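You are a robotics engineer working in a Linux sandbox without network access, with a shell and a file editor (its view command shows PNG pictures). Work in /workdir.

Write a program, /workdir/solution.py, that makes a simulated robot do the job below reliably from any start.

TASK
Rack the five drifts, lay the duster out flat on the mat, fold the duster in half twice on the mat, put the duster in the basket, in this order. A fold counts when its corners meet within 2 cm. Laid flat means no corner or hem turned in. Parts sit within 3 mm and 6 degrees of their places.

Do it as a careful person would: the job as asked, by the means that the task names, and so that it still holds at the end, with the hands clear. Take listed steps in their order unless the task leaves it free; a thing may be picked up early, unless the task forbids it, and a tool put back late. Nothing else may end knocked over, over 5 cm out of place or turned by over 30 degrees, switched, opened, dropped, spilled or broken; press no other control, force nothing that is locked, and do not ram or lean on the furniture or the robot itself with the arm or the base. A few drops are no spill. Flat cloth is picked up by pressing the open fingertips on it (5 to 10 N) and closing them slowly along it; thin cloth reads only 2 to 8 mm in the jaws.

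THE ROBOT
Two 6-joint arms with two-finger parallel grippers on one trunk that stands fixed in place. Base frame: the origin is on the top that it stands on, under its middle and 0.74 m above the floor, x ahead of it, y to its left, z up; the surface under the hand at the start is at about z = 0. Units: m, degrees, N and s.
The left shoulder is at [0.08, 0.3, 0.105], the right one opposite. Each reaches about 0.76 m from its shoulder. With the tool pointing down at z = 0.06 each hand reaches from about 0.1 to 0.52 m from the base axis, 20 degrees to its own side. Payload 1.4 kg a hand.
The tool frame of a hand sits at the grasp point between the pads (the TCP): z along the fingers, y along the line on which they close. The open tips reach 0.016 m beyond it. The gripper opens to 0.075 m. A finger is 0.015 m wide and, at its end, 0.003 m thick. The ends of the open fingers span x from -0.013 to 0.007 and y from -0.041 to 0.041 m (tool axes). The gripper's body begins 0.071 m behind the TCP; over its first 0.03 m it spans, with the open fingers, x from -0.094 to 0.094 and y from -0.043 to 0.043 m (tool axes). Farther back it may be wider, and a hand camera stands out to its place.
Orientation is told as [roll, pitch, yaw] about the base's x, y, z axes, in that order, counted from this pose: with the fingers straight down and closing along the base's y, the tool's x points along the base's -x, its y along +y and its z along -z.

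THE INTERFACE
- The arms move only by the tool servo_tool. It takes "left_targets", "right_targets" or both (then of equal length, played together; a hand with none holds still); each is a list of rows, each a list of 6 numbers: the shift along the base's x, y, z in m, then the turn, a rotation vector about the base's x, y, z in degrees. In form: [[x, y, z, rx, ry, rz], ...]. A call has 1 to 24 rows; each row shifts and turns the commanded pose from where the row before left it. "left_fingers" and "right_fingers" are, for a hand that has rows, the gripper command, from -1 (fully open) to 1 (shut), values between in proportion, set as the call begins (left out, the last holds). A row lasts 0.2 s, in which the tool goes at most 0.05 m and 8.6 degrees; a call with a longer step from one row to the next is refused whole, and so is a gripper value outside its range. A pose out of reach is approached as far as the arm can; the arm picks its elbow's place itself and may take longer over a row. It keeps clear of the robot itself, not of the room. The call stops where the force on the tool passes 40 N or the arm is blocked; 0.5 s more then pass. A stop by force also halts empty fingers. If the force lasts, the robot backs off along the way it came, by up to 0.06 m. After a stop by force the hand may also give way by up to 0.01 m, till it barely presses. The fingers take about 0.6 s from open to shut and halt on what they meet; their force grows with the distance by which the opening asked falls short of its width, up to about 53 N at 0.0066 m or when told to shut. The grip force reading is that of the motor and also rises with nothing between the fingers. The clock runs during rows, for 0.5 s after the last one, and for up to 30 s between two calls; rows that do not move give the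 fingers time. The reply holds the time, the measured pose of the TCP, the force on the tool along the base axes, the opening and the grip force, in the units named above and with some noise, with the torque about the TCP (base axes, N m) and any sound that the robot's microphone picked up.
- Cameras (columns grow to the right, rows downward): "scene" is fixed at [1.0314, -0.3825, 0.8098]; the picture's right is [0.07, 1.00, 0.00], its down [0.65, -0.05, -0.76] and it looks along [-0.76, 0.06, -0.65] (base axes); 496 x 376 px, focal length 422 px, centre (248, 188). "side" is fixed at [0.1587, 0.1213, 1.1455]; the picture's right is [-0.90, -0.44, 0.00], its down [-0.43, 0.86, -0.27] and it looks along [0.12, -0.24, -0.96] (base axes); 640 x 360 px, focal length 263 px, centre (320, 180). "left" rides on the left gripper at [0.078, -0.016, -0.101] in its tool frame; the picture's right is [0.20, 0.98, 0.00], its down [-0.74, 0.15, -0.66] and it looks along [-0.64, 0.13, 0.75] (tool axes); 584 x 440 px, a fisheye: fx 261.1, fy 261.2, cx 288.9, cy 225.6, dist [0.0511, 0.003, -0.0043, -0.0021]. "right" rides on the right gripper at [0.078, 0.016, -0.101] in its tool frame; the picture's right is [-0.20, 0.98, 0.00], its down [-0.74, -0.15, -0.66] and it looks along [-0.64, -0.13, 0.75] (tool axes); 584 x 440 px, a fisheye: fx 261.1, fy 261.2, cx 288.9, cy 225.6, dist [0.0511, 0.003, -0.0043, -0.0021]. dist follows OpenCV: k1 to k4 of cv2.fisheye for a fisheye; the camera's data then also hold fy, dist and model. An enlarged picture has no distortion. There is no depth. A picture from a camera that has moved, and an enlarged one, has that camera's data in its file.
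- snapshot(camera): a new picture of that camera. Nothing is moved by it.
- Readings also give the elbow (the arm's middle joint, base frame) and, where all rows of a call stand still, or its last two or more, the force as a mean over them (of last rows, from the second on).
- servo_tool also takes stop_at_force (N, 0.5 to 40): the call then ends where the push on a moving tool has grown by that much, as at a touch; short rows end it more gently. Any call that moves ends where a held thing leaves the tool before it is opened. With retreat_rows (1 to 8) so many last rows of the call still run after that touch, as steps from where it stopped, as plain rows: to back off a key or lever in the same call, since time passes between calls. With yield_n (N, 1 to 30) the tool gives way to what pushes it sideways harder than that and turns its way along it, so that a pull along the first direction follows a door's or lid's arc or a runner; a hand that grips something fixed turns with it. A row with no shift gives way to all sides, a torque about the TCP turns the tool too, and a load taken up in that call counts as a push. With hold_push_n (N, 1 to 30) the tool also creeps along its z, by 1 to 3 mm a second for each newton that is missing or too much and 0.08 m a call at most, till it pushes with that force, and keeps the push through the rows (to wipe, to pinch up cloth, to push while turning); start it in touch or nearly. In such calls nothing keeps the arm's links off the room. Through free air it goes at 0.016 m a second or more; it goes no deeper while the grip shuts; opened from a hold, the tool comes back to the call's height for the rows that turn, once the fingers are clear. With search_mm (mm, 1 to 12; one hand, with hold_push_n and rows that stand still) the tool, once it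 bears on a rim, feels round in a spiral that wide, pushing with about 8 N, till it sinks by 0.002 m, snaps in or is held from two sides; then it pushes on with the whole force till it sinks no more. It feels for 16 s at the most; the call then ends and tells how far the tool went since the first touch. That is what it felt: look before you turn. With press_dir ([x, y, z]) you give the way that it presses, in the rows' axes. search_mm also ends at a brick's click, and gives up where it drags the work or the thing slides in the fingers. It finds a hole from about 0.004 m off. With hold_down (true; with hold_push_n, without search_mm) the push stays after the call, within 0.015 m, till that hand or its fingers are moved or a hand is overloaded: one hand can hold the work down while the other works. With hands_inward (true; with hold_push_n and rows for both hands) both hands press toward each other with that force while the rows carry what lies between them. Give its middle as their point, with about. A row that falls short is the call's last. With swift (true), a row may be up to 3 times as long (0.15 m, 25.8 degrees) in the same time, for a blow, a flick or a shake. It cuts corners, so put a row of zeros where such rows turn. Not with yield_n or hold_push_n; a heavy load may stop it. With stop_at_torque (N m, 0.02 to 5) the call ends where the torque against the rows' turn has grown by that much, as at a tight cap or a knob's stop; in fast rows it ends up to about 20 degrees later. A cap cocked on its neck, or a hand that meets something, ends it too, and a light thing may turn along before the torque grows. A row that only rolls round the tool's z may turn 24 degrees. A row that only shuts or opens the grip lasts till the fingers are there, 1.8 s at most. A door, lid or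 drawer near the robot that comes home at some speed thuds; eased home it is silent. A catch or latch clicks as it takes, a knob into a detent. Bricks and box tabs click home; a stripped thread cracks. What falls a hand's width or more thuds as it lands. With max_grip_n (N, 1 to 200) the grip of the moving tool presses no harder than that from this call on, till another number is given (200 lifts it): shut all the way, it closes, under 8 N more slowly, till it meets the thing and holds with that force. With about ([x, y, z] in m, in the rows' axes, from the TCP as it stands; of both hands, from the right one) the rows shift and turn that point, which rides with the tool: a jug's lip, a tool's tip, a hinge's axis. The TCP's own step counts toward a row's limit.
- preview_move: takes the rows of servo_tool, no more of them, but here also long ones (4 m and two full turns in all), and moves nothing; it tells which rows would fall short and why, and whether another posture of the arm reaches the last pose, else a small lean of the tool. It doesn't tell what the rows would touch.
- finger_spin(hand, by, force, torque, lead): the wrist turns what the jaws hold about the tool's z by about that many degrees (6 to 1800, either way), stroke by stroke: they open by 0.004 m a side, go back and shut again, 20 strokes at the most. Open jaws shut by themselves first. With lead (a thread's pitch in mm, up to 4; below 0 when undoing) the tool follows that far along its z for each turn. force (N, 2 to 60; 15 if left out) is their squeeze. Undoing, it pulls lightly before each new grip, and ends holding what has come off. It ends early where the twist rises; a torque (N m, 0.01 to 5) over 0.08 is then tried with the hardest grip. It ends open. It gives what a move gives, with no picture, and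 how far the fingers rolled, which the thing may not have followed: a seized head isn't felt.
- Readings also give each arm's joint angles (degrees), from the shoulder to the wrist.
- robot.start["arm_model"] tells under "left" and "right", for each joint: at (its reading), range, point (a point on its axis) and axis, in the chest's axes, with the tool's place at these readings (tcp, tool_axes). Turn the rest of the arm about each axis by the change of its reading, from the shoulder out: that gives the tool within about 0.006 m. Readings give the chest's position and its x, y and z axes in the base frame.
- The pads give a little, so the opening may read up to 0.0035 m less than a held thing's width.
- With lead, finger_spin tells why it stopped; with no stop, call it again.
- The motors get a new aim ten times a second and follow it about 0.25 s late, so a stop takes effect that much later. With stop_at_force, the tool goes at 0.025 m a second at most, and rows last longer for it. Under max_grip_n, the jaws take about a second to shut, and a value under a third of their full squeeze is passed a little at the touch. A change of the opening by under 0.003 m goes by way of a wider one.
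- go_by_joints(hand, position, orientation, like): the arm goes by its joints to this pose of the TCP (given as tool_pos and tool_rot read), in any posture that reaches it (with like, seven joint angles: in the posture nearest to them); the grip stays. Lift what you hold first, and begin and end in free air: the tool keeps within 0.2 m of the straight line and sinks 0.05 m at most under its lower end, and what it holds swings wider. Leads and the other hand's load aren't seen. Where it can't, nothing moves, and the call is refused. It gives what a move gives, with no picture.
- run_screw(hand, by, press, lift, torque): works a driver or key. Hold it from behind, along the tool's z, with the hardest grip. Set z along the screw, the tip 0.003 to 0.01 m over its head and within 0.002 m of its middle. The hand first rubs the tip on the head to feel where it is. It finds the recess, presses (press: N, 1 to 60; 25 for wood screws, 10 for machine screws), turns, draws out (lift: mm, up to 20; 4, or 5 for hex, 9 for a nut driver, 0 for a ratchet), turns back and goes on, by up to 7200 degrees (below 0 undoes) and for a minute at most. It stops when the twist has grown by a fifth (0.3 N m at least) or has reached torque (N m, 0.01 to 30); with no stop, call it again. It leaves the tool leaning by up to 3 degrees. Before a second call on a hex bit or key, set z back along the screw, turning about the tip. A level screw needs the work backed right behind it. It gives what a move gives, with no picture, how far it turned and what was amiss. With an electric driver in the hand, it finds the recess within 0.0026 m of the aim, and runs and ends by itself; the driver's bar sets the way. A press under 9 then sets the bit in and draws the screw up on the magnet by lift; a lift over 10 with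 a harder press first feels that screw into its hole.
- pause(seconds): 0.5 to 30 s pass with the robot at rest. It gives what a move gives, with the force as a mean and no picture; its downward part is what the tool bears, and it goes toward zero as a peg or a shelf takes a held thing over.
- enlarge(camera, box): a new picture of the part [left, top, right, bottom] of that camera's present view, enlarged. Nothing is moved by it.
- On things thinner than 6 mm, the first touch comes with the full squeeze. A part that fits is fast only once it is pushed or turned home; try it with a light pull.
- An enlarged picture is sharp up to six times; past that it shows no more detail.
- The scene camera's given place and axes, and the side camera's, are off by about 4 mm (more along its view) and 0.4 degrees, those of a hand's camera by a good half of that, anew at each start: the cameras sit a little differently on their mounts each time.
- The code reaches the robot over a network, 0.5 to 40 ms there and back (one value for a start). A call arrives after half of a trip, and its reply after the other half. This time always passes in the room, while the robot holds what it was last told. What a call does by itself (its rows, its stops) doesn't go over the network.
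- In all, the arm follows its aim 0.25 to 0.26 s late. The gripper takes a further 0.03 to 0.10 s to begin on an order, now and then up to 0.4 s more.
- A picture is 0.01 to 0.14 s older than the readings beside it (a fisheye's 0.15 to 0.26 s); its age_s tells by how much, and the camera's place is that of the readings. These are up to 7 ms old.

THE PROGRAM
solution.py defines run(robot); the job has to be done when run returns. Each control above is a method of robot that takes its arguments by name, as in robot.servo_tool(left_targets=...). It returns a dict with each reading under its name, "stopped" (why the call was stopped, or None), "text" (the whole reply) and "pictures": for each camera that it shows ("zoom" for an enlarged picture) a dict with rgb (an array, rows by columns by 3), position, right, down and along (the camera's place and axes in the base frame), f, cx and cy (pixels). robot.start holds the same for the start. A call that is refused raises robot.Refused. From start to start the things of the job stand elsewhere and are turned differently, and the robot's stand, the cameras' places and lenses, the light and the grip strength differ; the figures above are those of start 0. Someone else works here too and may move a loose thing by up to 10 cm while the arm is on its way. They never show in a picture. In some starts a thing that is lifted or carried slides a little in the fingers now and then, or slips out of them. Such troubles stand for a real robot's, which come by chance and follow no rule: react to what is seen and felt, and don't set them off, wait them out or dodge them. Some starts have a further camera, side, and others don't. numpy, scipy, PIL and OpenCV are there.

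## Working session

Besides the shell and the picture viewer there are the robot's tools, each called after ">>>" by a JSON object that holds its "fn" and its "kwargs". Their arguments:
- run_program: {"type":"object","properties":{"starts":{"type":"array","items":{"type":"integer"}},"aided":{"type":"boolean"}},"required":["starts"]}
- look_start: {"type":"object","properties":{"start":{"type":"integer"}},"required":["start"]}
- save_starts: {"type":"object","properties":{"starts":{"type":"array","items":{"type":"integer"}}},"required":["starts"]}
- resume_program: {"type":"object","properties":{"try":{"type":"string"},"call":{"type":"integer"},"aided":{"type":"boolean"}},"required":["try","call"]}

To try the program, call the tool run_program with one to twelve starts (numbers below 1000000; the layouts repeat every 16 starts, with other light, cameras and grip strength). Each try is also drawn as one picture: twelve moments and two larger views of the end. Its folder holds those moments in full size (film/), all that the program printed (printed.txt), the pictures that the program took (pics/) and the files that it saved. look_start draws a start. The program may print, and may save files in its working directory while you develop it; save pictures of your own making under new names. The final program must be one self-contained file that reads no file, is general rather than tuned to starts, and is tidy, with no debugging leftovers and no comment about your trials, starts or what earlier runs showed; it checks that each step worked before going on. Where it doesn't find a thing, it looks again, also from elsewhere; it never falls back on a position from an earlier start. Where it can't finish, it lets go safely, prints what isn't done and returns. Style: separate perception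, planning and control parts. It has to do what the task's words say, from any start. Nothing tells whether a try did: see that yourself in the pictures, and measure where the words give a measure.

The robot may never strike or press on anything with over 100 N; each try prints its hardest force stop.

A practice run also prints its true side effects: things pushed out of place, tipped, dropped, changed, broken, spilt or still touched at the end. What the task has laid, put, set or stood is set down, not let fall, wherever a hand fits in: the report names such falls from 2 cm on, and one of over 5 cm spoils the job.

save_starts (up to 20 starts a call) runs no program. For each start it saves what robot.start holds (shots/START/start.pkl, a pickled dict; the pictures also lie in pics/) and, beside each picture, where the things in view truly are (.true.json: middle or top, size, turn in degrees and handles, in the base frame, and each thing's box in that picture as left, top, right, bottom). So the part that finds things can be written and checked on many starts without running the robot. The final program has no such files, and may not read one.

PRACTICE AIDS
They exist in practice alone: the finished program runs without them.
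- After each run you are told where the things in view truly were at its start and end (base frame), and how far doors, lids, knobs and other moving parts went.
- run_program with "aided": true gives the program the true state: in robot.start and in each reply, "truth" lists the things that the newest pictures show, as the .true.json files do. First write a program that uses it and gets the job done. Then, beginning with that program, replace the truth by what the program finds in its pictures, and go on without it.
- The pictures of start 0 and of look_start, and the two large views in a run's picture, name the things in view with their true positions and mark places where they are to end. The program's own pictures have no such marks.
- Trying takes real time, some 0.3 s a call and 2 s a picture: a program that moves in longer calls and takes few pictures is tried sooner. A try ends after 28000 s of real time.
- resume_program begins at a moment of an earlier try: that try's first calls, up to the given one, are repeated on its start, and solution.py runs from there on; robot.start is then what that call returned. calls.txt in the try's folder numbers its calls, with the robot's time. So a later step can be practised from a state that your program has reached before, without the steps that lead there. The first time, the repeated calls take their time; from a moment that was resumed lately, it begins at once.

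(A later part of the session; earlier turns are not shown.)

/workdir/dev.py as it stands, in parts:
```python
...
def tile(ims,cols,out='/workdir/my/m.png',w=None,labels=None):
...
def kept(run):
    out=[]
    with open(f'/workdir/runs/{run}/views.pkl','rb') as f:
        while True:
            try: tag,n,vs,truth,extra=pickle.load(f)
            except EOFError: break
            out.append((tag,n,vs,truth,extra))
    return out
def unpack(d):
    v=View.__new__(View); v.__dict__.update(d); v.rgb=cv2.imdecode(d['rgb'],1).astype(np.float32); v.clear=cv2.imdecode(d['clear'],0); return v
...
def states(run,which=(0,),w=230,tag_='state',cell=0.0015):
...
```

>>> {"fn": "run_program", "kwargs": {"starts": [0,1,2,3,4,5,6,7], "aided": true}}

```text
start 0: the program ran to its end; ended at 198 s after 138 calls; force stops 0; side effects: none; picture: runs/012_start0/film.png
truly, at the start (base frame, m): red bearing drift middle [0.374, -0.584, 0.025], turned 97.0 degrees; purple bearing drift middle [0.332, -0.723, 0.025], turned -88.0 degrees; blue bearing drift middle [0.398, -0.682, 0.025], turned 71.0 degrees; green bearing drift middle [0.266, -0.802, 0.025], turned 97.0 degrees; orange bearing drift middle [0.333, -0.641, 0.025], turned 67.0 degrees; duster middle [0.264, -0.317, 0.024], its own corners [[0.204, -0.342, 0.004], [0.159, -0.279, 0.004], [0.282, -0.331, 0.051], [0.293, -0.395, 0.004]], 20% lying open; mat top [0.22, -0.3, 0.003], turned 90.0 degrees; cloth basket top [0.241, 0.1, 0.004], turned 77.0 degrees; clipboard middle [-0.105, -0.72, 0.009], turned 176.0 degrees; basket middle [0.241, 0.1, 0.02], turned 77.0 degrees
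truly, at the end (base frame, m): red bearing drift middle [0.374, -0.584, 0.025], turned 97.0 degrees; purple bearing drift middle [0.332, -0.723, 0.025], turned -88.0 degrees; blue bearing drift middle [0.398, -0.682, 0.025], turned 71.0 degrees; green bearing drift middle [0.266, -0.802, 0.025], turned 97.0 degrees; orange bearing drift middle [0.333, -0.641, 0.025], turned 67.0 degrees; duster middle [0.22, -0.342, 0.013], its own corners [[0.136, -0.197, 0.004], [0.417, -0.296, 0.005], [0.266, -0.346, 0.005], [0.163, -0.422, 0.01]], 48% lying open; mat top [0.22, -0.3, 0.003], turned 90.0 degrees; cloth basket top [0.241, 0.1, 0.004], turned 77.0 degrees; basket middle [0.241, 0.1, 0.02], turned 77.0 degrees
real 316 cpu 5

start 1: the program ran to its end; ended at 253 s after 161 calls; force stops 0; side effects: none; picture: runs/012_start1/film.png
truly, at the start (base frame, m): red bearing drift middle [0.152, -0.767, 0.025], turned -18.0 degrees; purple bearing drift middle [0.293, -0.684, 0.025], turned -36.0 degrees; blue bearing drift middle [0.386, -0.652, 0.025], turned -118.0 degrees; green bearing drift middle [0.416, -0.795, 0.025], turned 64.0 degrees; orange bearing drift middle [0.275, -0.807, 0.025], turned 154.0 degrees; duster middle [0.312, -0.309, 0.023], its own corners [[0.254, -0.363, 0.004], [0.213, -0.281, 0.007], [0.404, -0.32, 0.004], [0.34, -0.403, 0.004]], 23% lying open; mat top [0.22, -0.3, 0.003], turned 90.0 degrees; cloth basket top [0.254, 0.107, 0.004], turned 85.0 degrees; basket middle [0.254, 0.107, 0.02], turned 85.0 degrees
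truly, at the end (base frame, m): red bearing drift middle [0.152, -0.767, 0.025], turned -18.0 degrees; purple bearing drift middle [0.293, -0.684, 0.025], turned -36.0 degrees; blue bearing drift middle [0.386, -0.652, 0.025], turned -118.0 degrees; green bearing drift middle [0.416, -0.795, 0.025], turned 64.0 degrees; orange bearing drift middle [0.275, -0.807, 0.025], turned 154.0 degrees; duster middle [0.208, -0.231, 0.017], its own corners [[0.168, -0.426, 0.01], [0.31, -0.202, 0.015], [0.266, -0.188, 0.015], [0.224, -0.15, 0.004]], 35% lying open; mat top [0.22, -0.3, 0.003], turned 90.0 degrees; cloth basket top [0.254, 0.107, 0.004], turned 85.0 degrees; basket middle [0.254, 0.107, 0.02], turned 85.0 degrees
real 430 cpu 6

start 2: the program ran to its end; ended at 265 s after 164 calls; force stops 0; side effects: none; picture: runs/012_start2/film.png
truly, at the start (base frame, m): red bearing drift middle [0.355, -0.641, 0.025], turned 169.0 degrees; purple bearing drift middle [0.279, -0.804, 0.025], turned -100.0 degrees; blue bearing drift middle [0.417, -0.64, 0.025], turned -56.0 degrees; green bearing drift middle [0.401, -0.736, 0.025], turned -115.0 degrees; orange bearing drift middle [0.352, -0.593, 0.025], turned -52.0 degrees; duster middle [0.257, -0.333, 0.027], its own corners [[0.227, -0.379, 0.005], [0.162, -0.323, 0.005], [0.284, -0.336, 0.065], [0.33, -0.383, 0.004]], 20% lying open; mat top [0.22, -0.3, 0.003], turned 90.0 degrees; cloth basket top [0.294, 0.088, 0.004], turned 102.0 degrees; basket middle [0.294, 0.088, 0.02], turned 102.0 degrees; clipboard middle [-0.105, -0.72, 0.009], turned 176.0 degrees
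truly, at the end (base frame, m): red bearing drift middle [0.355, -0.641, 0.025], turned 169.0 degrees; purple bearing drift middle [0.279, -0.804, 0.025], turned -100.0 degrees; blue bearing drift middle [0.417, -0.64, 0.025], turned -56.0 degrees; green bearing drift middle [0.401, -0.736, 0.025], turned -115.0 degrees; orange bearing drift middle [0.352, -0.593, 0.025], turned -52.0 degrees; duster middle [0.292, -0.298, 0.009], its own corners [[0.39, -0.202, 0.004], [0.213, -0.144, 0.023], [0.228, -0.439, 0.02], [0.438, -0.432, 0.001]], 68% lying open; mat top [0.22, -0.3, 0.003], turned 90.0 degrees; cloth basket top [0.294, 0.088, 0.004], turned 102.0 degrees; basket middle [0.294, 0.088, 0.02], turned 102.0 degrees
real 385 cpu 6

start 3: the program ran to its end; ended at 198 s after 126 calls; force stops 0; side effects: none; picture: runs/012_start3/film.png
truly, at the start (base frame, m): red bearing drift middle [0.142, -0.749, 0.025], turned 68.0 degrees; purple bearing drift middle [0.263, -0.545, 0.025], turned 133.0 degrees; blue bearing drift middle [0.328, -0.695, 0.025], turned 106.0 degrees; green bearing drift middle [0.339, -0.584, 0.025], turned 28.0 degrees; orange bearing drift middle [0.39, -0.81, 0.025], turned 121.0 degrees; duster middle [0.247, -0.269, 0.029], its own corners [[0.202, -0.308, 0.004], [0.167, -0.231, 0.004], [0.257, -0.293, 0.075], [0.284, -0.364, 0.004]], 19% lying open; mat top [0.22, -0.3, 0.003], turned 90.0 degrees; cloth basket top [0.209, 0.075, 0.004], turned 82.0 degrees; basket middle [0.209, 0.075, 0.02], turned 82.0 degrees
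truly, at the end (base frame, m): red bearing drift middle [0.142, -0.749, 0.025], turned 68.0 degrees; purple bearing drift middle [0.263, -0.545, 0.025], turned 133.0 degrees; blue bearing drift middle [0.328, -0.695, 0.025], turned 106.0 degrees; green bearing drift middle [0.339, -0.584, 0.025], turned 28.0 degrees; orange bearing drift middle [0.39, -0.81, 0.025], turned 121.0 degrees; duster middle [0.21, -0.236, 0.016], its own corners [[0.15, -0.155, 0.017], [0.144, -0.427, 0.029], [0.126, -0.145, 0.006], [0.362, -0.129, 0.025]], 39% lying open; mat top [0.22, -0.3, 0.003], turned 90.0 degrees; cloth basket top [0.209, 0.075, 0.004], turned 82.0 degrees; basket middle [0.209, 0.075, 0.02], turned 82.0 degrees
real 374 cpu 5

start 4: the program ran to its end; ended at 144 s after 92 calls; force stops 0; side effects: none; picture: runs/012_start4/film.png
truly, at the start (base frame, m): red bearing drift middle [0.337, -0.773, 0.025], turned 100.0 degrees; purple bearing drift middle [0.346, -0.63, 0.025], turned 178.0 degrees; blue bearing drift middle [0.218, -0.753, 0.025], turned -60.0 degrees; green bearing drift middle [0.292, -0.538, 0.025], turned 98.0 degrees; orange bearing drift middle [0.405, -0.636, 0.025], turned 157.0 degrees; duster middle [0.253, -0.253, 0.022], its own corners [[0.199, -0.311, 0.004], [0.143, -0.248, 0.004], [0.315, -0.22, 0.004], [0.318, -0.32, 0.008]], 25% lying open; mat top [0.22, -0.3, 0.003], turned 90.0 degrees; cloth basket top [0.266, 0.083, 0.004], turned 102.0 degrees; clipboard middle [-0.105, -0.72, 0.009], turned 176.0 degrees; basket middle [0.266, 0.083, 0.02], turned 102.0 degrees
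truly, at the end (base frame, m): red bearing drift middle [0.337, -0.773, 0.025], turned 100.0 degrees; purple bearing drift middle [0.346, -0.63, 0.025], turned 178.0 degrees; blue bearing drift middle [0.218, -0.753, 0.025], turned -60.0 degrees; green bearing drift middle [0.306, -0.559, 0.025], turned 85.0 degrees; orange bearing drift middle [0.405, -0.636, 0.025], turned 157.0 degrees; duster middle [0.231, -0.259, 0.021], its own corners [[0.202, -0.471, 0.008], [0.317, -0.204, 0.004], [0.217, -0.139, 0.022], [0.284, -0.189, 0.031]], 25% lying open; mat top [0.22, -0.3, 0.003], turned 90.0 degrees; cloth basket top [0.266, 0.083, 0.004], turned 102.0 degrees; basket middle [0.266, 0.083, 0.02], turned 102.0 degrees
real 269 cpu 4

start 5: the program ran to its end; ended at 146 s after 91 calls; force stops 0; side effects: duster is still touched; picture: runs/012_start5/film.png
truly, at the start (base frame, m): red bearing drift middle [0.303, -0.796, 0.025], turned 114.0 degrees; purple bearing drift middle [0.31, -0.596, 0.025], turned 24.0 degrees; blue bearing drift middle [0.359, -0.728, 0.025], turned 174.0 degrees; green bearing drift middle [0.236, -0.771, 0.025], turned -70.0 degrees; orange bearing drift middle [0.414, -0.582, 0.025], turned -89.0 degrees; duster middle [0.223, -0.235, 0.024], its own corners [[0.18, -0.305, 0.004], [0.126, -0.223, 0.006], [0.292, -0.244, 0.032], [0.317, -0.277, 0.02]], 20% lying open; mat top [0.22, -0.3, 0.003], turned 90.0 degrees; cloth basket top [0.271, 0.073, 0.004], turned 88.0 degrees; basket middle [0.271, 0.073, 0.02], turned 88.0 degrees
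truly, at the end (base frame, m): red bearing drift middle [0.303, -0.796, 0.025], turned 114.0 degrees; purple bearing drift middle [0.31, -0.596, 0.025], turned 24.0 degrees; blue bearing drift middle [0.359, -0.728, 0.025], turned 174.0 degrees; green bearing drift middle [0.236, -0.771, 0.025], turned -70.0 degrees; orange bearing drift middle [0.414, -0.582, 0.025], turned -89.0 degrees; duster middle [0.255, -0.292, 0.022], its own corners [[0.379, -0.27, 0.004], [0.199, -0.496, 0.004], [0.384, -0.275, 0.049], [0.182, -0.124, 0.045]], 38% lying open; mat top [0.22, -0.3, 0.003], turned 90.0 degrees; cloth basket top [0.271, 0.073, 0.004], turned 88.0 degrees; basket middle [0.271, 0.073, 0.02], turned 88.0 degrees
solution.py:835: RuntimeWarning: invalid value encountered in arccos
  info=dict(tag_=tag,h=h,z=float(c[2]),cover=round(float(cover(c,m)),2),d=d,w=w,phi=round(float(wrap(bearing(poses[h].axes[:,1])-bearing(U[h]),180))),lean=round(np.degrees(np.arccos(-poses[h].axes[2,2]))),got=rig.opening(h),corner=rig.pose(h).to_local(C[i]).round(3).tolist())
CRASH ValueError('cannot convert float NaN to integer') [('run', 742), ('main', 869), ('try_pinch', 835)]
real 228 cpu 3

start 6: the program ran to its end; ended at 162 s after 110 calls; force stops 0; side effects: none; picture: runs/012_start6/film.png
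truly, at the start (base frame, m): red bearing drift middle [0.347, -0.655, 0.025], turned -113.0 degrees; purple bearing drift middle [0.392, -0.455, 0.025], turned -76.0 degrees; blue bearing drift middle [0.327, -0.498, 0.025], turned 173.0 degrees; green bearing drift middle [0.408, -0.546, 0.025], turned 87.0 degrees; orange bearing drift middle [0.295, -0.696, 0.025], turned -63.0 degrees; duster middle [0.183, -0.155, 0.027], its own corners [[0.144, -0.205, 0.004], [0.087, -0.149, 0.005], [0.217, -0.168, 0.067], [0.267, -0.205, 0.004]], 19% lying open; mat top [0.22, -0.2, 0.003], turned 90.0 degrees; cloth basket top [0.261, 0.221, 0.004], turned 83.0 degrees; basket middle [0.261, 0.221, 0.02], turned 83.0 degrees; clipboard middle [-0.105, -0.62, 0.009], turned 176.0 degrees
truly, at the end (base frame, m): red bearing drift middle [0.347, -0.655, 0.025], turned -113.0 degrees; purple bearing drift middle [0.392, -0.455, 0.025], turned -76.0 degrees; blue bearing drift middle [0.327, -0.498, 0.025], turned 173.0 degrees; green bearing drift middle [0.408, -0.546, 0.025], turned 87.0 degrees; orange bearing drift middle [0.295, -0.696, 0.025], turned -63.0 degrees; duster middle [0.235, -0.274, 0.013], its own corners [[0.243, -0.173, 0.004], [0.174, -0.417, 0.013], [0.167, -0.154, 0.038], [0.363, -0.196, 0.004]], 39% lying open; mat top [0.22, -0.2, 0.003], turned 90.0 degrees; cloth basket top [0.261, 0.221, 0.004], turned 83.0 degrees; basket middle [0.261, 0.221, 0.02], turned 83.0 degrees
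real 256 cpu 4

start 7: the program ran to its end; ended at 242 s after 161 calls; force stops 0; side effects: none; picture: runs/012_start7/film.png
truly, at the start (base frame, m): red bearing drift middle [0.347, -0.56, 0.025], turned 130.0 degrees; purple bearing drift middle [0.372, -0.752, 0.025], turned -35.0 degrees; blue bearing drift middle [0.418, -0.669, 0.025], turned 62.0 degrees; green bearing drift middle [0.333, -0.615, 0.025], turned 160.0 degrees; orange bearing drift middle [0.417, -0.615, 0.025], turned -80.0 degrees; duster middle [0.264, -0.302, 0.027], its own corners [[0.213, -0.345, 0.004], [0.167, -0.27, 0.004], [0.298, -0.322, 0.059], [0.32, -0.386, 0.004]], 19% lying open; mat top [0.22, -0.3, 0.003], turned 90.0 degrees; cloth basket top [0.292, 0.094, 0.004], turned 69.0 degrees; basket middle [0.292, 0.094, 0.02], turned 69.0 degrees; clipboard middle [-0.105, -0.72, 0.009], turned 176.0 degrees
truly, at the end (base frame, m): red bearing drift middle [0.347, -0.56, 0.025], turned 130.0 degrees; purple bearing drift middle [0.372, -0.752, 0.025], turned -35.0 degrees; blue bearing drift middle [0.418, -0.669, 0.025], turned 62.0 degrees; green bearing drift middle [0.333, -0.615, 0.025], turned 160.0 degrees; orange bearing drift middle [0.417, -0.615, 0.025], turned -80.0 degrees; duster middle [0.289, -0.27, 0.011], its own corners [[0.177, -0.128, 0.004], [0.181, -0.43, 0.004], [0.354, -0.393, 0.004], [0.334, -0.143, 0.007]], 63% lying open; mat top [0.22, -0.3, 0.003], turned 90.0 degrees; cloth basket top [0.292, 0.094, 0.004], turned 69.0 degrees; basket middle [0.292, 0.094, 0.02], turned 69.0 degrees
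real 336 cpu 6
```

```bash
cd /workdir; for s in 0 1 2 3 4 5 6 7; do echo == $s; grep -E "PINCH|STOP|txt|unreach|too close|no pair" runs/012_start$s/log.txt | sed -E "s/'[a-z_]+': //g; s/PINCH//" | cut -c1-130; done
```

```text
== 0
[19s #14]  {'first', 'right', 0.004, 0.2, 0.01, 0.05, 2, 0, 0.0021, [-0.003, -0.027, 0.06]}
[52s #32]  {'trail', 'right', 0.004, 0.24, 0.015, 0.045, 45, 0, 0.0018, [-0.015, 0.005, 0.0]}
[82s #49]  {'trail', 'right', 0.004, 0.37, 0.02, 0.04, -89, 0, 0.0016, [-0.011, 0.016, 0.061]}
[105s #62]  {'diag', 'left', 0.005, 0.86, 0.02, 0.06, -61, 40, 0.0021, [0.033, 0.013, 0.011]}
[130s #79] too close
[147s #94]  {'pair', 'left', 0.028, 0.09, 0.01, 0.05, 2, 10, 0.0023, [-0.013, -0.008, 0.02]}
[147s #94]  {'pair', 'right', 0.006, 0.66, 0.01, 0.05, -1, 0, 0.0028, [0.02, -0.014, 0.05]}
[168s #104]   txt: left hand out of reach, approached as far as the arm can: row 15 (row 15: the arm would meet the other arm; sho
[170s #107]   txt: left hand out of reach, approached as far as the arm can: row 2 (row 2: the arm would meet the other arm; short
[170s #107]   txt: right hand out of reach, approached as far as the arm can: row 2 (row 2: the arm would meet the other arm; shor
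[171s #108]   STOPPED: stopped in row 3 (left hand): the arm was blocked (arm near the other arm); the commanded pose is now the m
[176s #114]   STOPPED: stopped in row 1 (left hand): the arm was blocked (arm near the other arm); the commanded pose is now the m
[176s #116]  {'pair', 'left', 0.004, 0.29, 0.01, 0.05, -2, 20, 0.0, [0.038, -0.023, 0.107]}
[176s #116]  {'pair', 'right', 0.005, 0.4, 0.01, 0.05, 2, 0, 0.0, [0.011, -0.001, 0.098]}
[186s #122]   STOPPED: stopped in row 20 (left hand): the arm was blocked (arm near the other arm); the commanded pose is now the 
[188s #125]   txt: left hand out of reach, approached as far as the arm can: row 3 (row 3: the arm would meet the other arm; short
[188s #125]   txt: right hand out of reach, approached as far as the arm can: row 3 (row 3: the arm would meet the other arm; shor
[190s #126]   STOPPED: stopped in row 6 (left hand): the arm was blocked (arm near the other arm); the commanded pose is now the m
[195s #131]   txt: left hand out of reach, approached as far as the arm can: row 2 (row 2: the arm would meet the other arm; short
[195s #133]  {'pair', 'left', 0.004, 0.29, 0.03, 0.04, 90, 25, 0.0, [0.071, -0.003, 0.048]}
[195s #133]  {'pair', 'right', 0.005, 0.4, 0.03, 0.04, -88, 0, 0.0, [-0.041, 0.016, 0.088]}
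[198s #135]   txt: left hand out of reach, approached as far as the arm can: row 1 (row 1: the arm would meet the other arm; short
== 1
[22s #14]   STOPPED: stopped in row 4 (right hand): the held thing left the tool; the commanded pose is now the measured one
[22s #15]  {'first', 'right', 0.004, 0.23, 0.03, 0.04, -90, 0, 0.0003, [-0.029, -0.002, 0.048]}
[43s #30]  {'first', 'right', 0.004, 0.22, 0.015, 0.045, 45, 0, 0.0009, [0.005, -0.019, 0.058]}
[74s #47]  {'trail', 'right', 0.008, 0.28, 0.01, 0.05, 1, 0, 0.0021, [-0.004, -0.002, 0.016]}
[96s #60]  {'diag', 'left', 0.004, 0.33, 0.02, 0.06, 87, 10, 0.0021, [0.018, -0.001, 0.016]}
[135s #89]  {'pair', 'left', 0.009, 0.15, 0.02, 0.04, -89, 5, 0.0024, [0.015, -0.008, 0.008]}
[135s #89]  {'pair', 'right', 0.004, 0.25, 0.02, 0.04, -89, 0, 0.0024, [-0.025, -0.005, 0.017]}
[143s #92]   txt: right hand out of reach, approached as far as the arm can: row 22 (row 22: the arm would meet the robot's body; 
[153s #98]   txt: left hand out of reach, approached as far as the arm can: row 13 (row 13: the arm would meet the other arm; shor
[157s #102]   txt: right hand out of reach, approached as far as the arm can: row 4 (row 4: the arm would meet the robot's body; s
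[168s #110]  {'pair', 'left', 0.042, 0.12, 0.03, 0.04, -90, 10, 0.0039, [0.015, 0.003, 0.021]}
[168s #110]  {'pair', 'right', 0.01, 0.28, 0.03, 0.04, -87, 15, 0.0027, [-0.033, 0.004, 0.003]}
[177s #113]   txt: right hand out of reach, approached as far as the arm can: row 22 (row 22: the arm would meet the robot's body;
[203s #131]  {'pair', 'left', 0.026, 0.41, 0.02, 0.04, 90, 15, 0.0036, [0.025, -0.024, 0.016]}
[203s #131]  {'pair', 'right', 0.019, 0.1, 0.02, 0.04, 88, 0, 0.0024, [-0.003, -0.004, -0.008]}
[235s #152]  {'pair', 'left', 0.004, 0.48, 0.01, 0.05, 19, 15, 0.0021, [-0.025, 0.016, 0.046]}
[235s #152]  {'pair', 'right', 0.004, 0.12, 0.01, 0.05, 10, 0, 0.0015, [-0.003, -0.003, 0.018]}
== 2
[27s #16]  {'first', 'right', 0.004, 0.41, 0.015, 0.045, 45, 0, 0.0025, [-0.046, -0.028, 0.007]}
[66s #35]  {'trail', 'right', 0.004, 0.26, 0.03, 0.04, 88, 0, 0.0025, [-0.038, 0.005, 0.023]}
[103s #53]  {'trail', 'right', 0.012, 0.3, 0.02, 0.04, 88, 0, 0.0018, [-0.02, 0.005, 0.006]}
[129s #67]  {'diag', 'left', 0.011, 0.16, 0.02, 0.04, -89, 10, 0.0018, [0.013, 0.0, 0.012]}
[165s #96]  {'pair', 'left', 0.007, 0.14, 0.03, 0.04, -88, 5, 0.0021, [0.013, -0.005, -0.022]}
[165s #96]  {'pair', 'right', 0.004, 0.33, 0.03, 0.04, -90, 0, 0.0023, [-0.034, -0.001, 0.058]}
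[174s #99]   txt: right hand out of reach, approached as far as the arm can: row 21 (row 21: the arm would meet the robot's body; 
[202s #118]  {'pair', 'left', 0.005, 0.24, 0.01, 0.05, 0, 40, 0.0, [0.029, 0.008, 0.042]}
[202s #118]  {'pair', 'right', 0.009, 0.3, 0.01, 0.05, 1, 0, 0.0023, [-0.006, 0.002, 0.011]}
[231s #138]  {'pair', 'left', 0.004, 0.26, 0.02, 0.04, -88, 35, 0.0, [0.026, 0.017, 0.013]}
[231s #138]  {'pair', 'right', 0.004, 0.41, 0.02, 0.04, 88, 0, 0.0005, [-0.024, -0.011, 0.061]}
[254s #157]  {'pair', 'left', 0.004, 0.27, 0.01, 0.05, -2, 35, 0.0, [0.037, 0.012, 0.041]}
[254s #157]  {'pair', 'right', 0.004, 0.36, 0.01, 0.05, 1, 0, 0.0018, [-0.002, 0.003, 0.006]}
== 3
[24s #15]  {'first', 'right', 0.004, 0.17, 0.02, 0.06, 89, 0, 0.0035, [0.004, 0.002, -0.01]}
[55s #32]  {'trail', 'right', 0.004, 0.26, 0.022, 0.035, 2, 0, 0.002, [-0.003, 0.01, 0.026]}
[86s #49]  {'trail', 'right', 0.004, 0.17, 0.02, 0.04, 89, 0, 0.0017, [-0.023, 0.001, 0.007]}
[116s #64]  {'diag', 'left', 0.004, 0.26, 0.02, 0.06, -89, 15, 0.0029, [0.021, -0.003, 0.009]}
[153s #92]  {'pair', 'left', 0.018, 0.75, 0.02, 0.04, 26, 40, 0.0026, [0.007, 0.01, 0.012]}
[153s #92]  {'pair', 'right', 0.004, 0.22, 0.02, 0.04, 89, 0, 0.002, [-0.027, 0.012, 0.006]}
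[162s #95]   txt: right hand out of reach, approached as far as the arm can: row 21 (row 21: the arm would meet the robot's body; 
[181s #112]  {'pair', 'left', 0.029, 0.59, 0.03, 0.04, -88, 15, 0.0035, [0.026, -0.003, -0.007]}
[181s #112]  {'pair', 'right', 0.021, 0.08, 0.03, 0.04, 66, 5, 0.0023, [-0.029, 0.003, 0.004]}
[197s #120] too close
[197s #123] too close
== 4
[22s #15]  {'first', 'right', 0.008, 0.17, 0.03, 0.04, 89, 0, 0.0019, [0.022, 0.026, 0.047]}
[61s #34]  {'trail', 'right', 0.004, 0.62, 0.01, 0.05, 0, 0, 0.0024, [0.003, 0.014, 0.068]}
[92s #51]  {'trail', 'right', 0.004, 0.37, 0.02, 0.04, -90, 0, 0.0022, [-0.032, 0.003, 0.021]}
[116s #64]  {'diag', 'left', 0.004, 0.46, 0.02, 0.06, 90, 25, 0.0046, [0.016, -0.005, 0.008]}
[143s #80] too close
[143s #83] too close
[143s #86] too close
[143s #89] too close
== 5
[18s #14]  {'first', 'right', 0.02, 0.19, 0.015, 0.045, 43, 0, 0.0039, [-0.005, -0.005, 0.013]}
[48s #30]   STOPPED: stopped in row 4 (right hand): the held thing left the tool; the commanded pose is now the measured one
[48s #31]  {'trail', 'right', 0.004, 0.24, 0.03, 0.04, -90, 0, 0.0008, [0.029, 0.003, 0.038]}
[84s #49]  {'trail', 'right', 0.004, 0.2, 0.02, 0.06, -87, 0, 0.0023, [0.011, -0.006, 0.008]}
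[106s #62]  {'diag', 'left', 0.023, 0.19, 0.02, 0.04, -90, 15, 0.0023, [0.01, -0.015, -0.005]}
[146s #91]  {'pair', 'left', 0.008, 0.13, 0.03, 0.04, 88, 5, 0.002, [0.022, -0.011, 0.005]}
== 6
[24s #15]  {'first', 'right', 0.004, 0.19, 0.02, 0.04, 88, 0, 0.0025, [-0.022, 0.008, 0.018]}
[45s #24]   txt: right hand out of reach, approached as far as the arm can: row 4 (row 4: the arm would meet the other arm; short 
[46s #26]   txt: right hand out of reach, approached as far as the arm can: row 1 (row 1: the arm would meet the other arm; short 
[47s #27]   txt: right hand out of reach, approached as far as the arm can: row 2 (row 2: the arm would meet the other arm; short 
[47s #28]   txt: right hand out of reach, approached as far as the arm can: row 1 (row 1: the arm would meet the robot's body; sho
[50s #31]   txt: right hand out of reach, approached as far as the arm can: row 1 (row 1: the arm would meet the other arm; short 
[50s #32]  {'trail', 'right', 0.004, 0.22, 0.02, 0.06, 88, 0, 0.0, [-0.014, 0.028, 0.132]}
[71s #47]  {'trail', 'right', 0.004, 0.22, 0.022, 0.035, -2, 0, 0.0018, [-0.001, 0.008, 0.023]}
[100s #62]  {'diag', 'left', 0.004, 0.23, 0.02, 0.06, 88, 5, 0.0037, [0.026, -0.006, 0.035]}
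[144s #92]  {'pair', 'left', 0.004, 0.19, 0.02, 0.04, 64, 40, 0.002, [-0.007, 0.004, 0.027]}
[144s #92]  {'pair', 'right', 0.02, 0.32, 0.02, 0.04, 87, 0, 0.0035, [0.01, 0.002, -0.01]}
[161s #101] too close
[161s #104] too close
[161s #107] too close
== 7
[14s #9]   txt: right hand out of reach, approached as far as the arm can: row 3 (row 3: the arm would meet the robot's body; shor
[15s #10]   txt: right hand out of reach, approached as far as the arm can: row 2 (row 2: the arm would meet the robot's body; sho
[16s #11]   txt: right hand out of reach, approached as far as the arm can: row 1 (row 1: the arm would meet the robot's body; sho
[17s #13]   txt: right hand out of reach, approached as far as the arm can: row 3 (row 3: the arm would meet the robot's body; sho
[18s #15]  {'first', 'right', 0.004, 0.03, 0.022, 0.035, 5, 0, 0.0, [-0.008, 0.024, 0.09]}
[36s #25]   txt: right hand out of reach, approached as far as the arm can: row 3 (row 3: the arm would meet the robot's body; sho
[38s #26]   txt: right hand out of reach, approached as far as the arm can: row 4 (row 4: the arm would meet the robot's body; sho
[39s #27]   txt: right hand out of reach, approached as far as the arm can: row 3 (row 3: the arm would meet the robot's body; sho
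[40s #29]   txt: right hand out of reach, approached as far as the arm can: row 2 (row 2: the arm would meet the robot's body; sho
[42s #31]  {'first', 'right', 0.004, 0.03, 0.01, 0.05, 14, 5, 0.0, [-0.006, 0.019, 0.073]}
[73s #48]  {'first', 'right', 0.004, 0.53, 0.03, 0.04, -89, 0, 0.0033, [0.019, -0.002, 0.053]}
[111s #66]  {'trail', 'right', 0.004, 0.06, 0.015, 0.045, 43, 0, 0.0, [-0.016, 0.015, 0.071]}
[136s #82]  {'trail', 'right', 0.004, 0.04, 0.022, 0.035, -1, 0, 0.0, [-0.003, 0.029, 0.075]}
[158s #97]  {'trail', 'right', 0.004, 0.07, 0.03, 0.04, 89, 0, 0.0018, [0.017, 0.003, 0.028]}
[185s #111]  {'diag', 'left', 0.016, 0.27, 0.03, 0.04, -88, 40, 0.0022, [0.037, 0.006, 0.002]}
[210s #128] too close
[234s #145]  {'pair', 'left', 0.004, 0.18, 0.02, 0.04, 90, 25, 0.0015, [0.022, -0.018, 0.023]}
[234s #145]  {'pair', 'right', 0.004, 0.07, 0.02, 0.04, 88, 0, 0.0022, [-0.026, 0.007, 0.016]}
[235s #146]   txt: right hand out of reach, approached as far as the arm can: row 3 (row 3: the arm would meet the other arm; shor
[236s #148]   txt: left hand out of reach, approached as far as the arm can: row 1 (row 1: the arm would meet the other arm; short
[239s #150]   txt: left hand out of reach, approached as far as the arm can: row 8 (row 8: the arm would meet the other arm; short
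[239s #150]   txt: right hand out of reach, approached as far as the arm can: row 8 (row 8: the arm would meet the other arm; shor
[239s #150]   txt: the right forearm leant on something, up to 20 N
[239s #153] too close
[240s #154]   STOPPED: stopped in row 2 (left hand): the arm was blocked (arm near the other arm); the commanded pose is now the m
[240s #157] too close
[242s #158]   STOPPED: stopped in row 2 (left hand): the arm was blocked (arm near the other arm); the commanded pose is now the m
```

```bash
cd /workdir
python3 - <<'E'
from dev import *
ims=[];lab=[]
for s in range(8):
    K=kept(f'012_start{s}'); i=[k[0] for k in K].index('hang')
    a,b=states(f'012_start{s}'); j=sum(k[0]=='state' for k in K[:i])
    ims+=[a[j-1],unpack(K[i][2][0]).rgb,unpack(K[i][2][3]).rgb,a[j]]; lab+=[b[j-1],'','',b[j]]
tile(ims,4,w=290,labels=lab)
E
grep -h SPREAD runs/012_start[1235]/log.txt | cut -c1-120
```

```text
[101s #63] SPREAD 0.36 0.347 [([3.4, -4.1, 2.7], 0.0021), ([-1.9, 3.4, -3.5], 0.0021)]
[102s #65] SPREAD 0.375 0.367 [([3.5, -4.6, 2.2], 0.0021), ([-2.8, 2.8, -4.4], 0.0021)]
[104s #67] SPREAD 0.39 0.385 [([0.7, -0.7, -2.2], 0.0021), ([-3.0, 2.0, -3.6], 0.0021)]
[105s #69] SPREAD 0.405 0.4 [([3.0, -4.6, 1.6], 0.0021), ([0.9, 0.0, 1.2], 0.0021)]
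[135s #70] SPREAD 0.353 0.346 [([2.5, -4.6, 3.1], 0.0018), ([3.7, -1.2, 3.4], 0.0018)]
[136s #72] SPREAD 0.368 0.367 [([1.2, -2.7, 0.5], 0.0018), ([-2.7, 3.1, -2.1], 0.0018)]
[138s #74] SPREAD 0.383 0.381 [([-2.3, 2.0, -3.0], 0.0018), ([-2.4, 2.1, -3.2], 0.0018)]
[139s #76] SPREAD 0.398 0.393 [([2.8, -3.8, 2.2], 0.0018), ([-3.6, 3.4, -4.9], 0.0018)]
[122s #67] SPREAD 0.312 0.305 [([-3.0, 2.9, -3.9], 0.0029), ([-1.5, 1.3, -2.3], 0.0014)]
[124s #69] SPREAD 0.327 0.324 [([2.1, -3.0, 0.7], 0.0029), ([-2.8, 3.2, -4.6], 0.0014)]
[125s #71] SPREAD 0.342 0.337 [([1.2, -1.4, 0.8], 0.0029), ([-2.4, 2.4, -4.3], 0.0014)]
[127s #73] SPREAD 0.357 0.351 [([-0.4, -1.3, -2.4], 0.0029), ([3.6, -0.3, 3.1], 0.0014)]
[112s #65] SPREAD 0.36 0.353 [([0.5, -2.2, -0.4], 0.0023), ([-3.1, 1.6, -3.7], 0.0023)]
[114s #67] SPREAD 0.375 0.369 [([1.7, -4.3, 2.2], 0.0023), ([-3.4, 1.5, -3.4], 0.0023)]
[115s #69] SPREAD 0.39 0.386 [([0.5, -0.7, -1.3], 0.0023), ([1.7, 0.1, 2.8], 0.0023)]
[116s #71] SPREAD 0.405 0.402 [([1.9, -3.0, 0.9], 0.0023), ([-3.3, 1.8, -3.1], 0.0023)]
```

View /workdir/my/m.png

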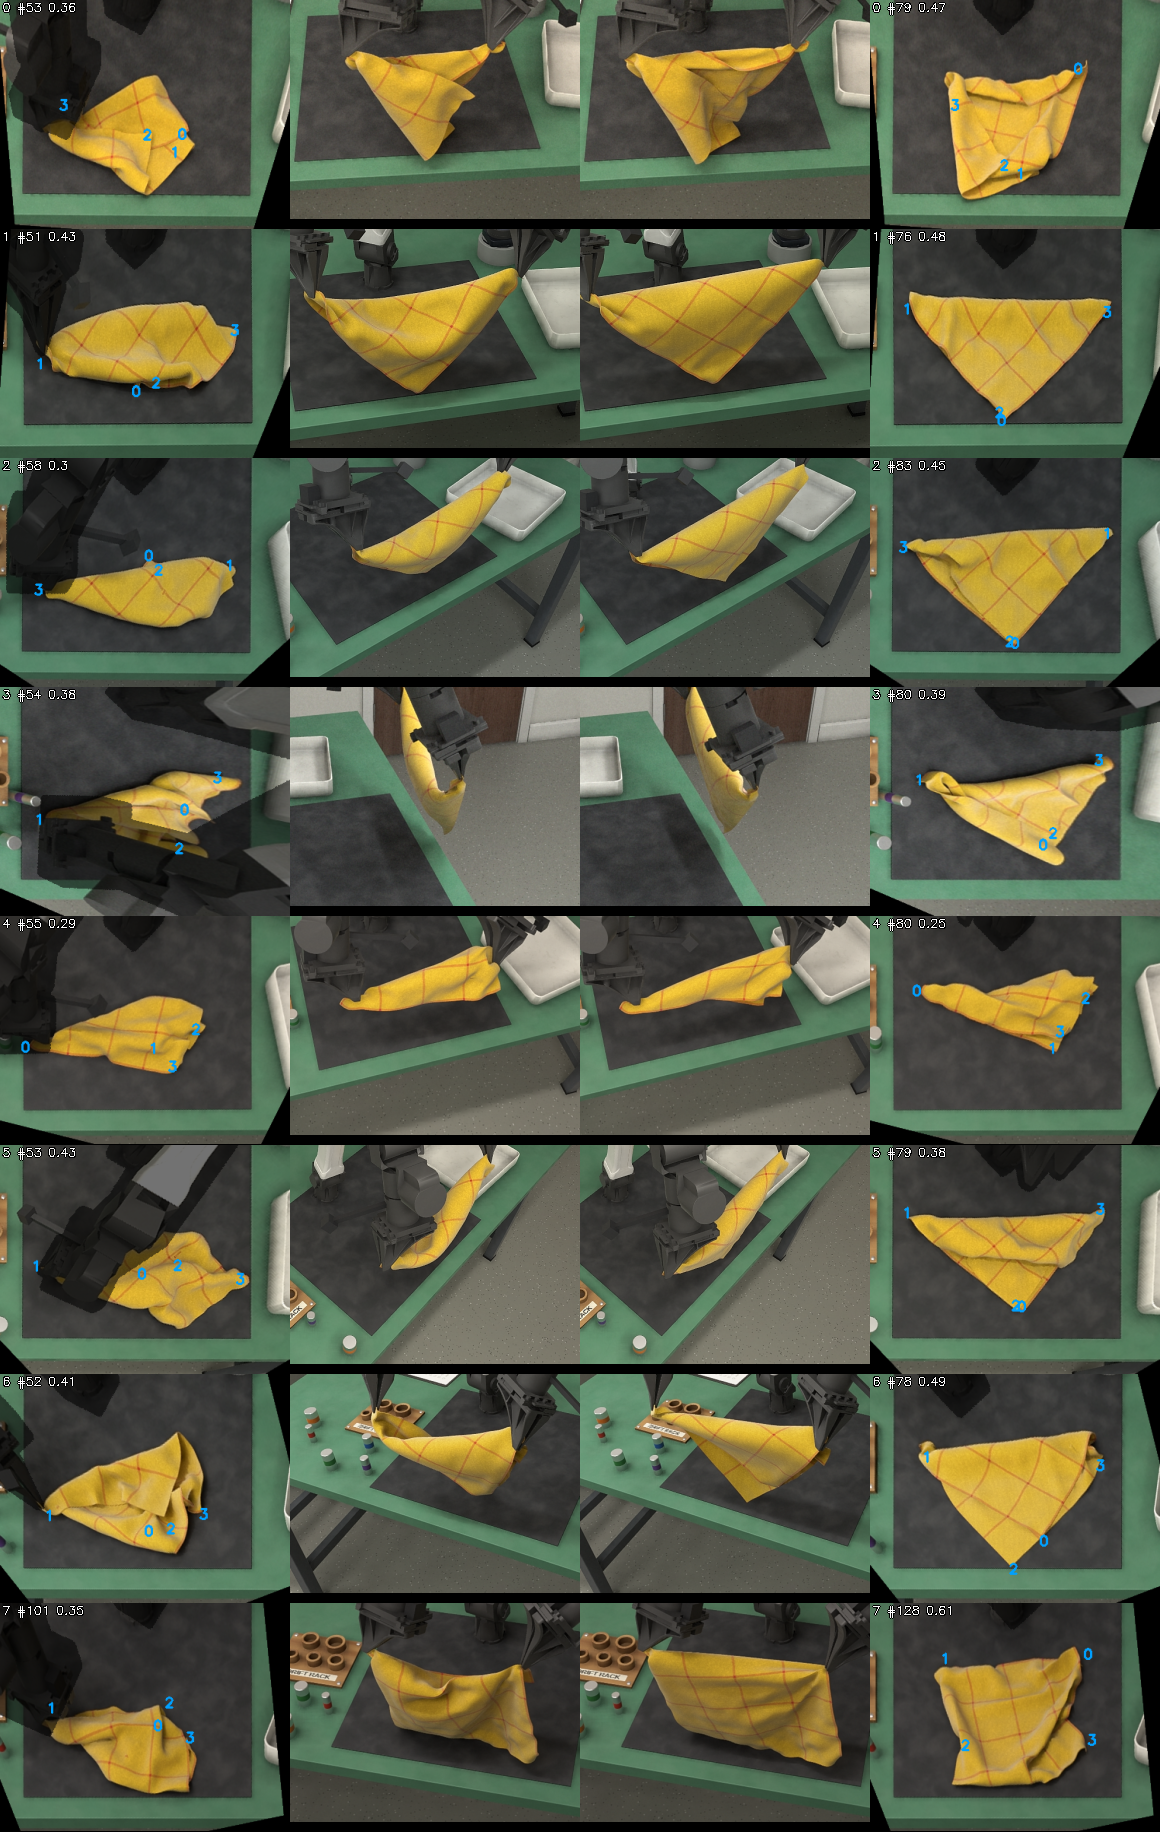

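```bash
cd /workdir
python3 - <<'E'
from dev import *
ims=[];lab=[]
for s in (1,2,3,6):
    K=kept(f'012_start{s}'); a,b=states(f'012_start{s}'); j=-1; seen=False
    for k in K:
        if k[0]=='state': j+=1
        if k[0]=='hang':
            if seen and (s!=1 or len(ims)<5): ims+=[unpack(k[2][0]).rgb,a[j+1]]; lab+=['',b[j+1]]
            seen=True
tile(ims,4,w=290,labels=lab)
E
grep -h -A3 -B4 "pair.*left.*'got': 0.0," runs/012_start2/log.txt | grep -E "left" | cut -c1-150; grep -h "pressed.*left" runs/012_start2/log.txt | cut -c1-150;  grep -h -B1 "again" runs/012_start[23]/log.txt | cut -c1-150 | head -12
```

```text
[200s #115] shut again left [ 0.376 -0.16   0.007] w 0.0 F [-3.2, 0.2, 9.4] g 39.9
[202s #116] lifted left [ 0.379 -0.149  0.044] w 0.0 F [-2.7, 6.0, -2.0] g 39.8
[202s #118] PINCH {'tag_': 'pair', 'h': 'left', 'z': 0.005, 'cover': 0.24, 'd': 0.01, 'w': 0.05, 'phi': 0, 'lean': 40, 'got': 0.0, 'corner': [0.029, 0
[222s #131] pressed (aim [ 0.377 -0.188  0.005]) left [ 0.378 -0.199  0.011] w 0.04 F [0.3, 0.3, 0.7] g 0.0
[229s #135] shut again left [ 0.387 -0.226  0.007] w 0.0 F [-4.8, 9.6, 6.9] g 41.6
[231s #136] lifted left [ 0.384 -0.226  0.018] w 0.0 F [-1.1, 2.6, -1.0] g 41.5
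[231s #138] PINCH {'tag_': 'pair', 'h': 'left', 'z': 0.004, 'cover': 0.26, 'd': 0.02, 'w': 0.04, 'phi': -88, 'lean': 35, 'got': 0.0, 'corner': [0.026,
[250s #151] pressed (aim [ 0.406 -0.184  0.005]) left [ 0.407 -0.19   0.012] w 0.0499 F [-1.8, 4.8, -0.7] g 0.0
[253s #154] shut left [ 0.418 -0.208  0.009] w 0.0 F [-4.4, 7.5, 2.5] g 41.5
[254s #155] lifted left [ 0.419 -0.208  0.048] w 0.0 F [-3.1, 4.4, -1.9] g 41.6
[254s #157] PINCH {'tag_': 'pair', 'h': 'left', 'z': 0.004, 'cover': 0.27, 'd': 0.01, 'w': 0.05, 'phi': -2, 'lean': 35, 'got': 0.0, 'corner': [0.037, 
[124s #63] pressed (aim [ 0.284 -0.129  0.005]) left [ 0.282 -0.125  0.004] w 0.0398 F [2.6, -2.9, 5.3] g 0.0
[161s #90] pressed (aim [ 0.22  -0.128  0.005]) left [ 0.22  -0.128  0.004] w 0.0398 F [2.0, -5.5, 5.7] g 0.0
[193s #111] pressed (aim [ 0.373 -0.152  0.005]) left [ 0.37  -0.147  0.008] w 0.0497 F [-3.1, 0.0, 11.4] g 0.1
[222s #131] pressed (aim [ 0.377 -0.188  0.005]) left [ 0.378 -0.199  0.011] w 0.04 F [0.3, 0.3, 0.7] g 0.0
[250s #151] pressed (aim [ 0.406 -0.184  0.005]) left [ 0.407 -0.19   0.012] w 0.0499 F [-1.8, 4.8, -0.7] g 0.0
[25s #13] shut right [ 0.32  -0.37   0.008] w 0.0048 F [-1.9, 1.1, 9.1] g 8.7
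[26s #14] shut again right [ 0.32  -0.37   0.008] w 0.0048 F [-1.8, 0.5, 8.5] g 9.3
--
[63s #32] shut right [ 0.414 -0.229  0.01 ] w 0.0028 F [-1.3, -0.6, 8.0] g 20.9
[64s #33] shut again right [ 0.414 -0.229  0.01 ] w 0.0028 F [-0.8, -0.8, 9.0] g 20.6
--
[101s #50] shut right [ 0.28  -0.145  0.007] w 0.0021 F [-1.5, 0.4, 8.9] g 19.8
[102s #51] shut again right [ 0.28  -0.145  0.007] w 0.0021 F [-0.3, 0.6, 8.8] g 20.0
--
[200s #114] shut right [ 0.39  -0.393  0.005] w 0.0025 F [0.5, 1.7, 9.2] g 16.4
[200s #115] shut again left [ 0.376 -0.16   0.007] w 0.0 F [-3.2, 0.2, 9.4] g 39.9
[200s #115] shut again right [ 0.39  -0.393  0.005] w 0.0025 F [0.3, 2.5, 9.4] g 16.1
```

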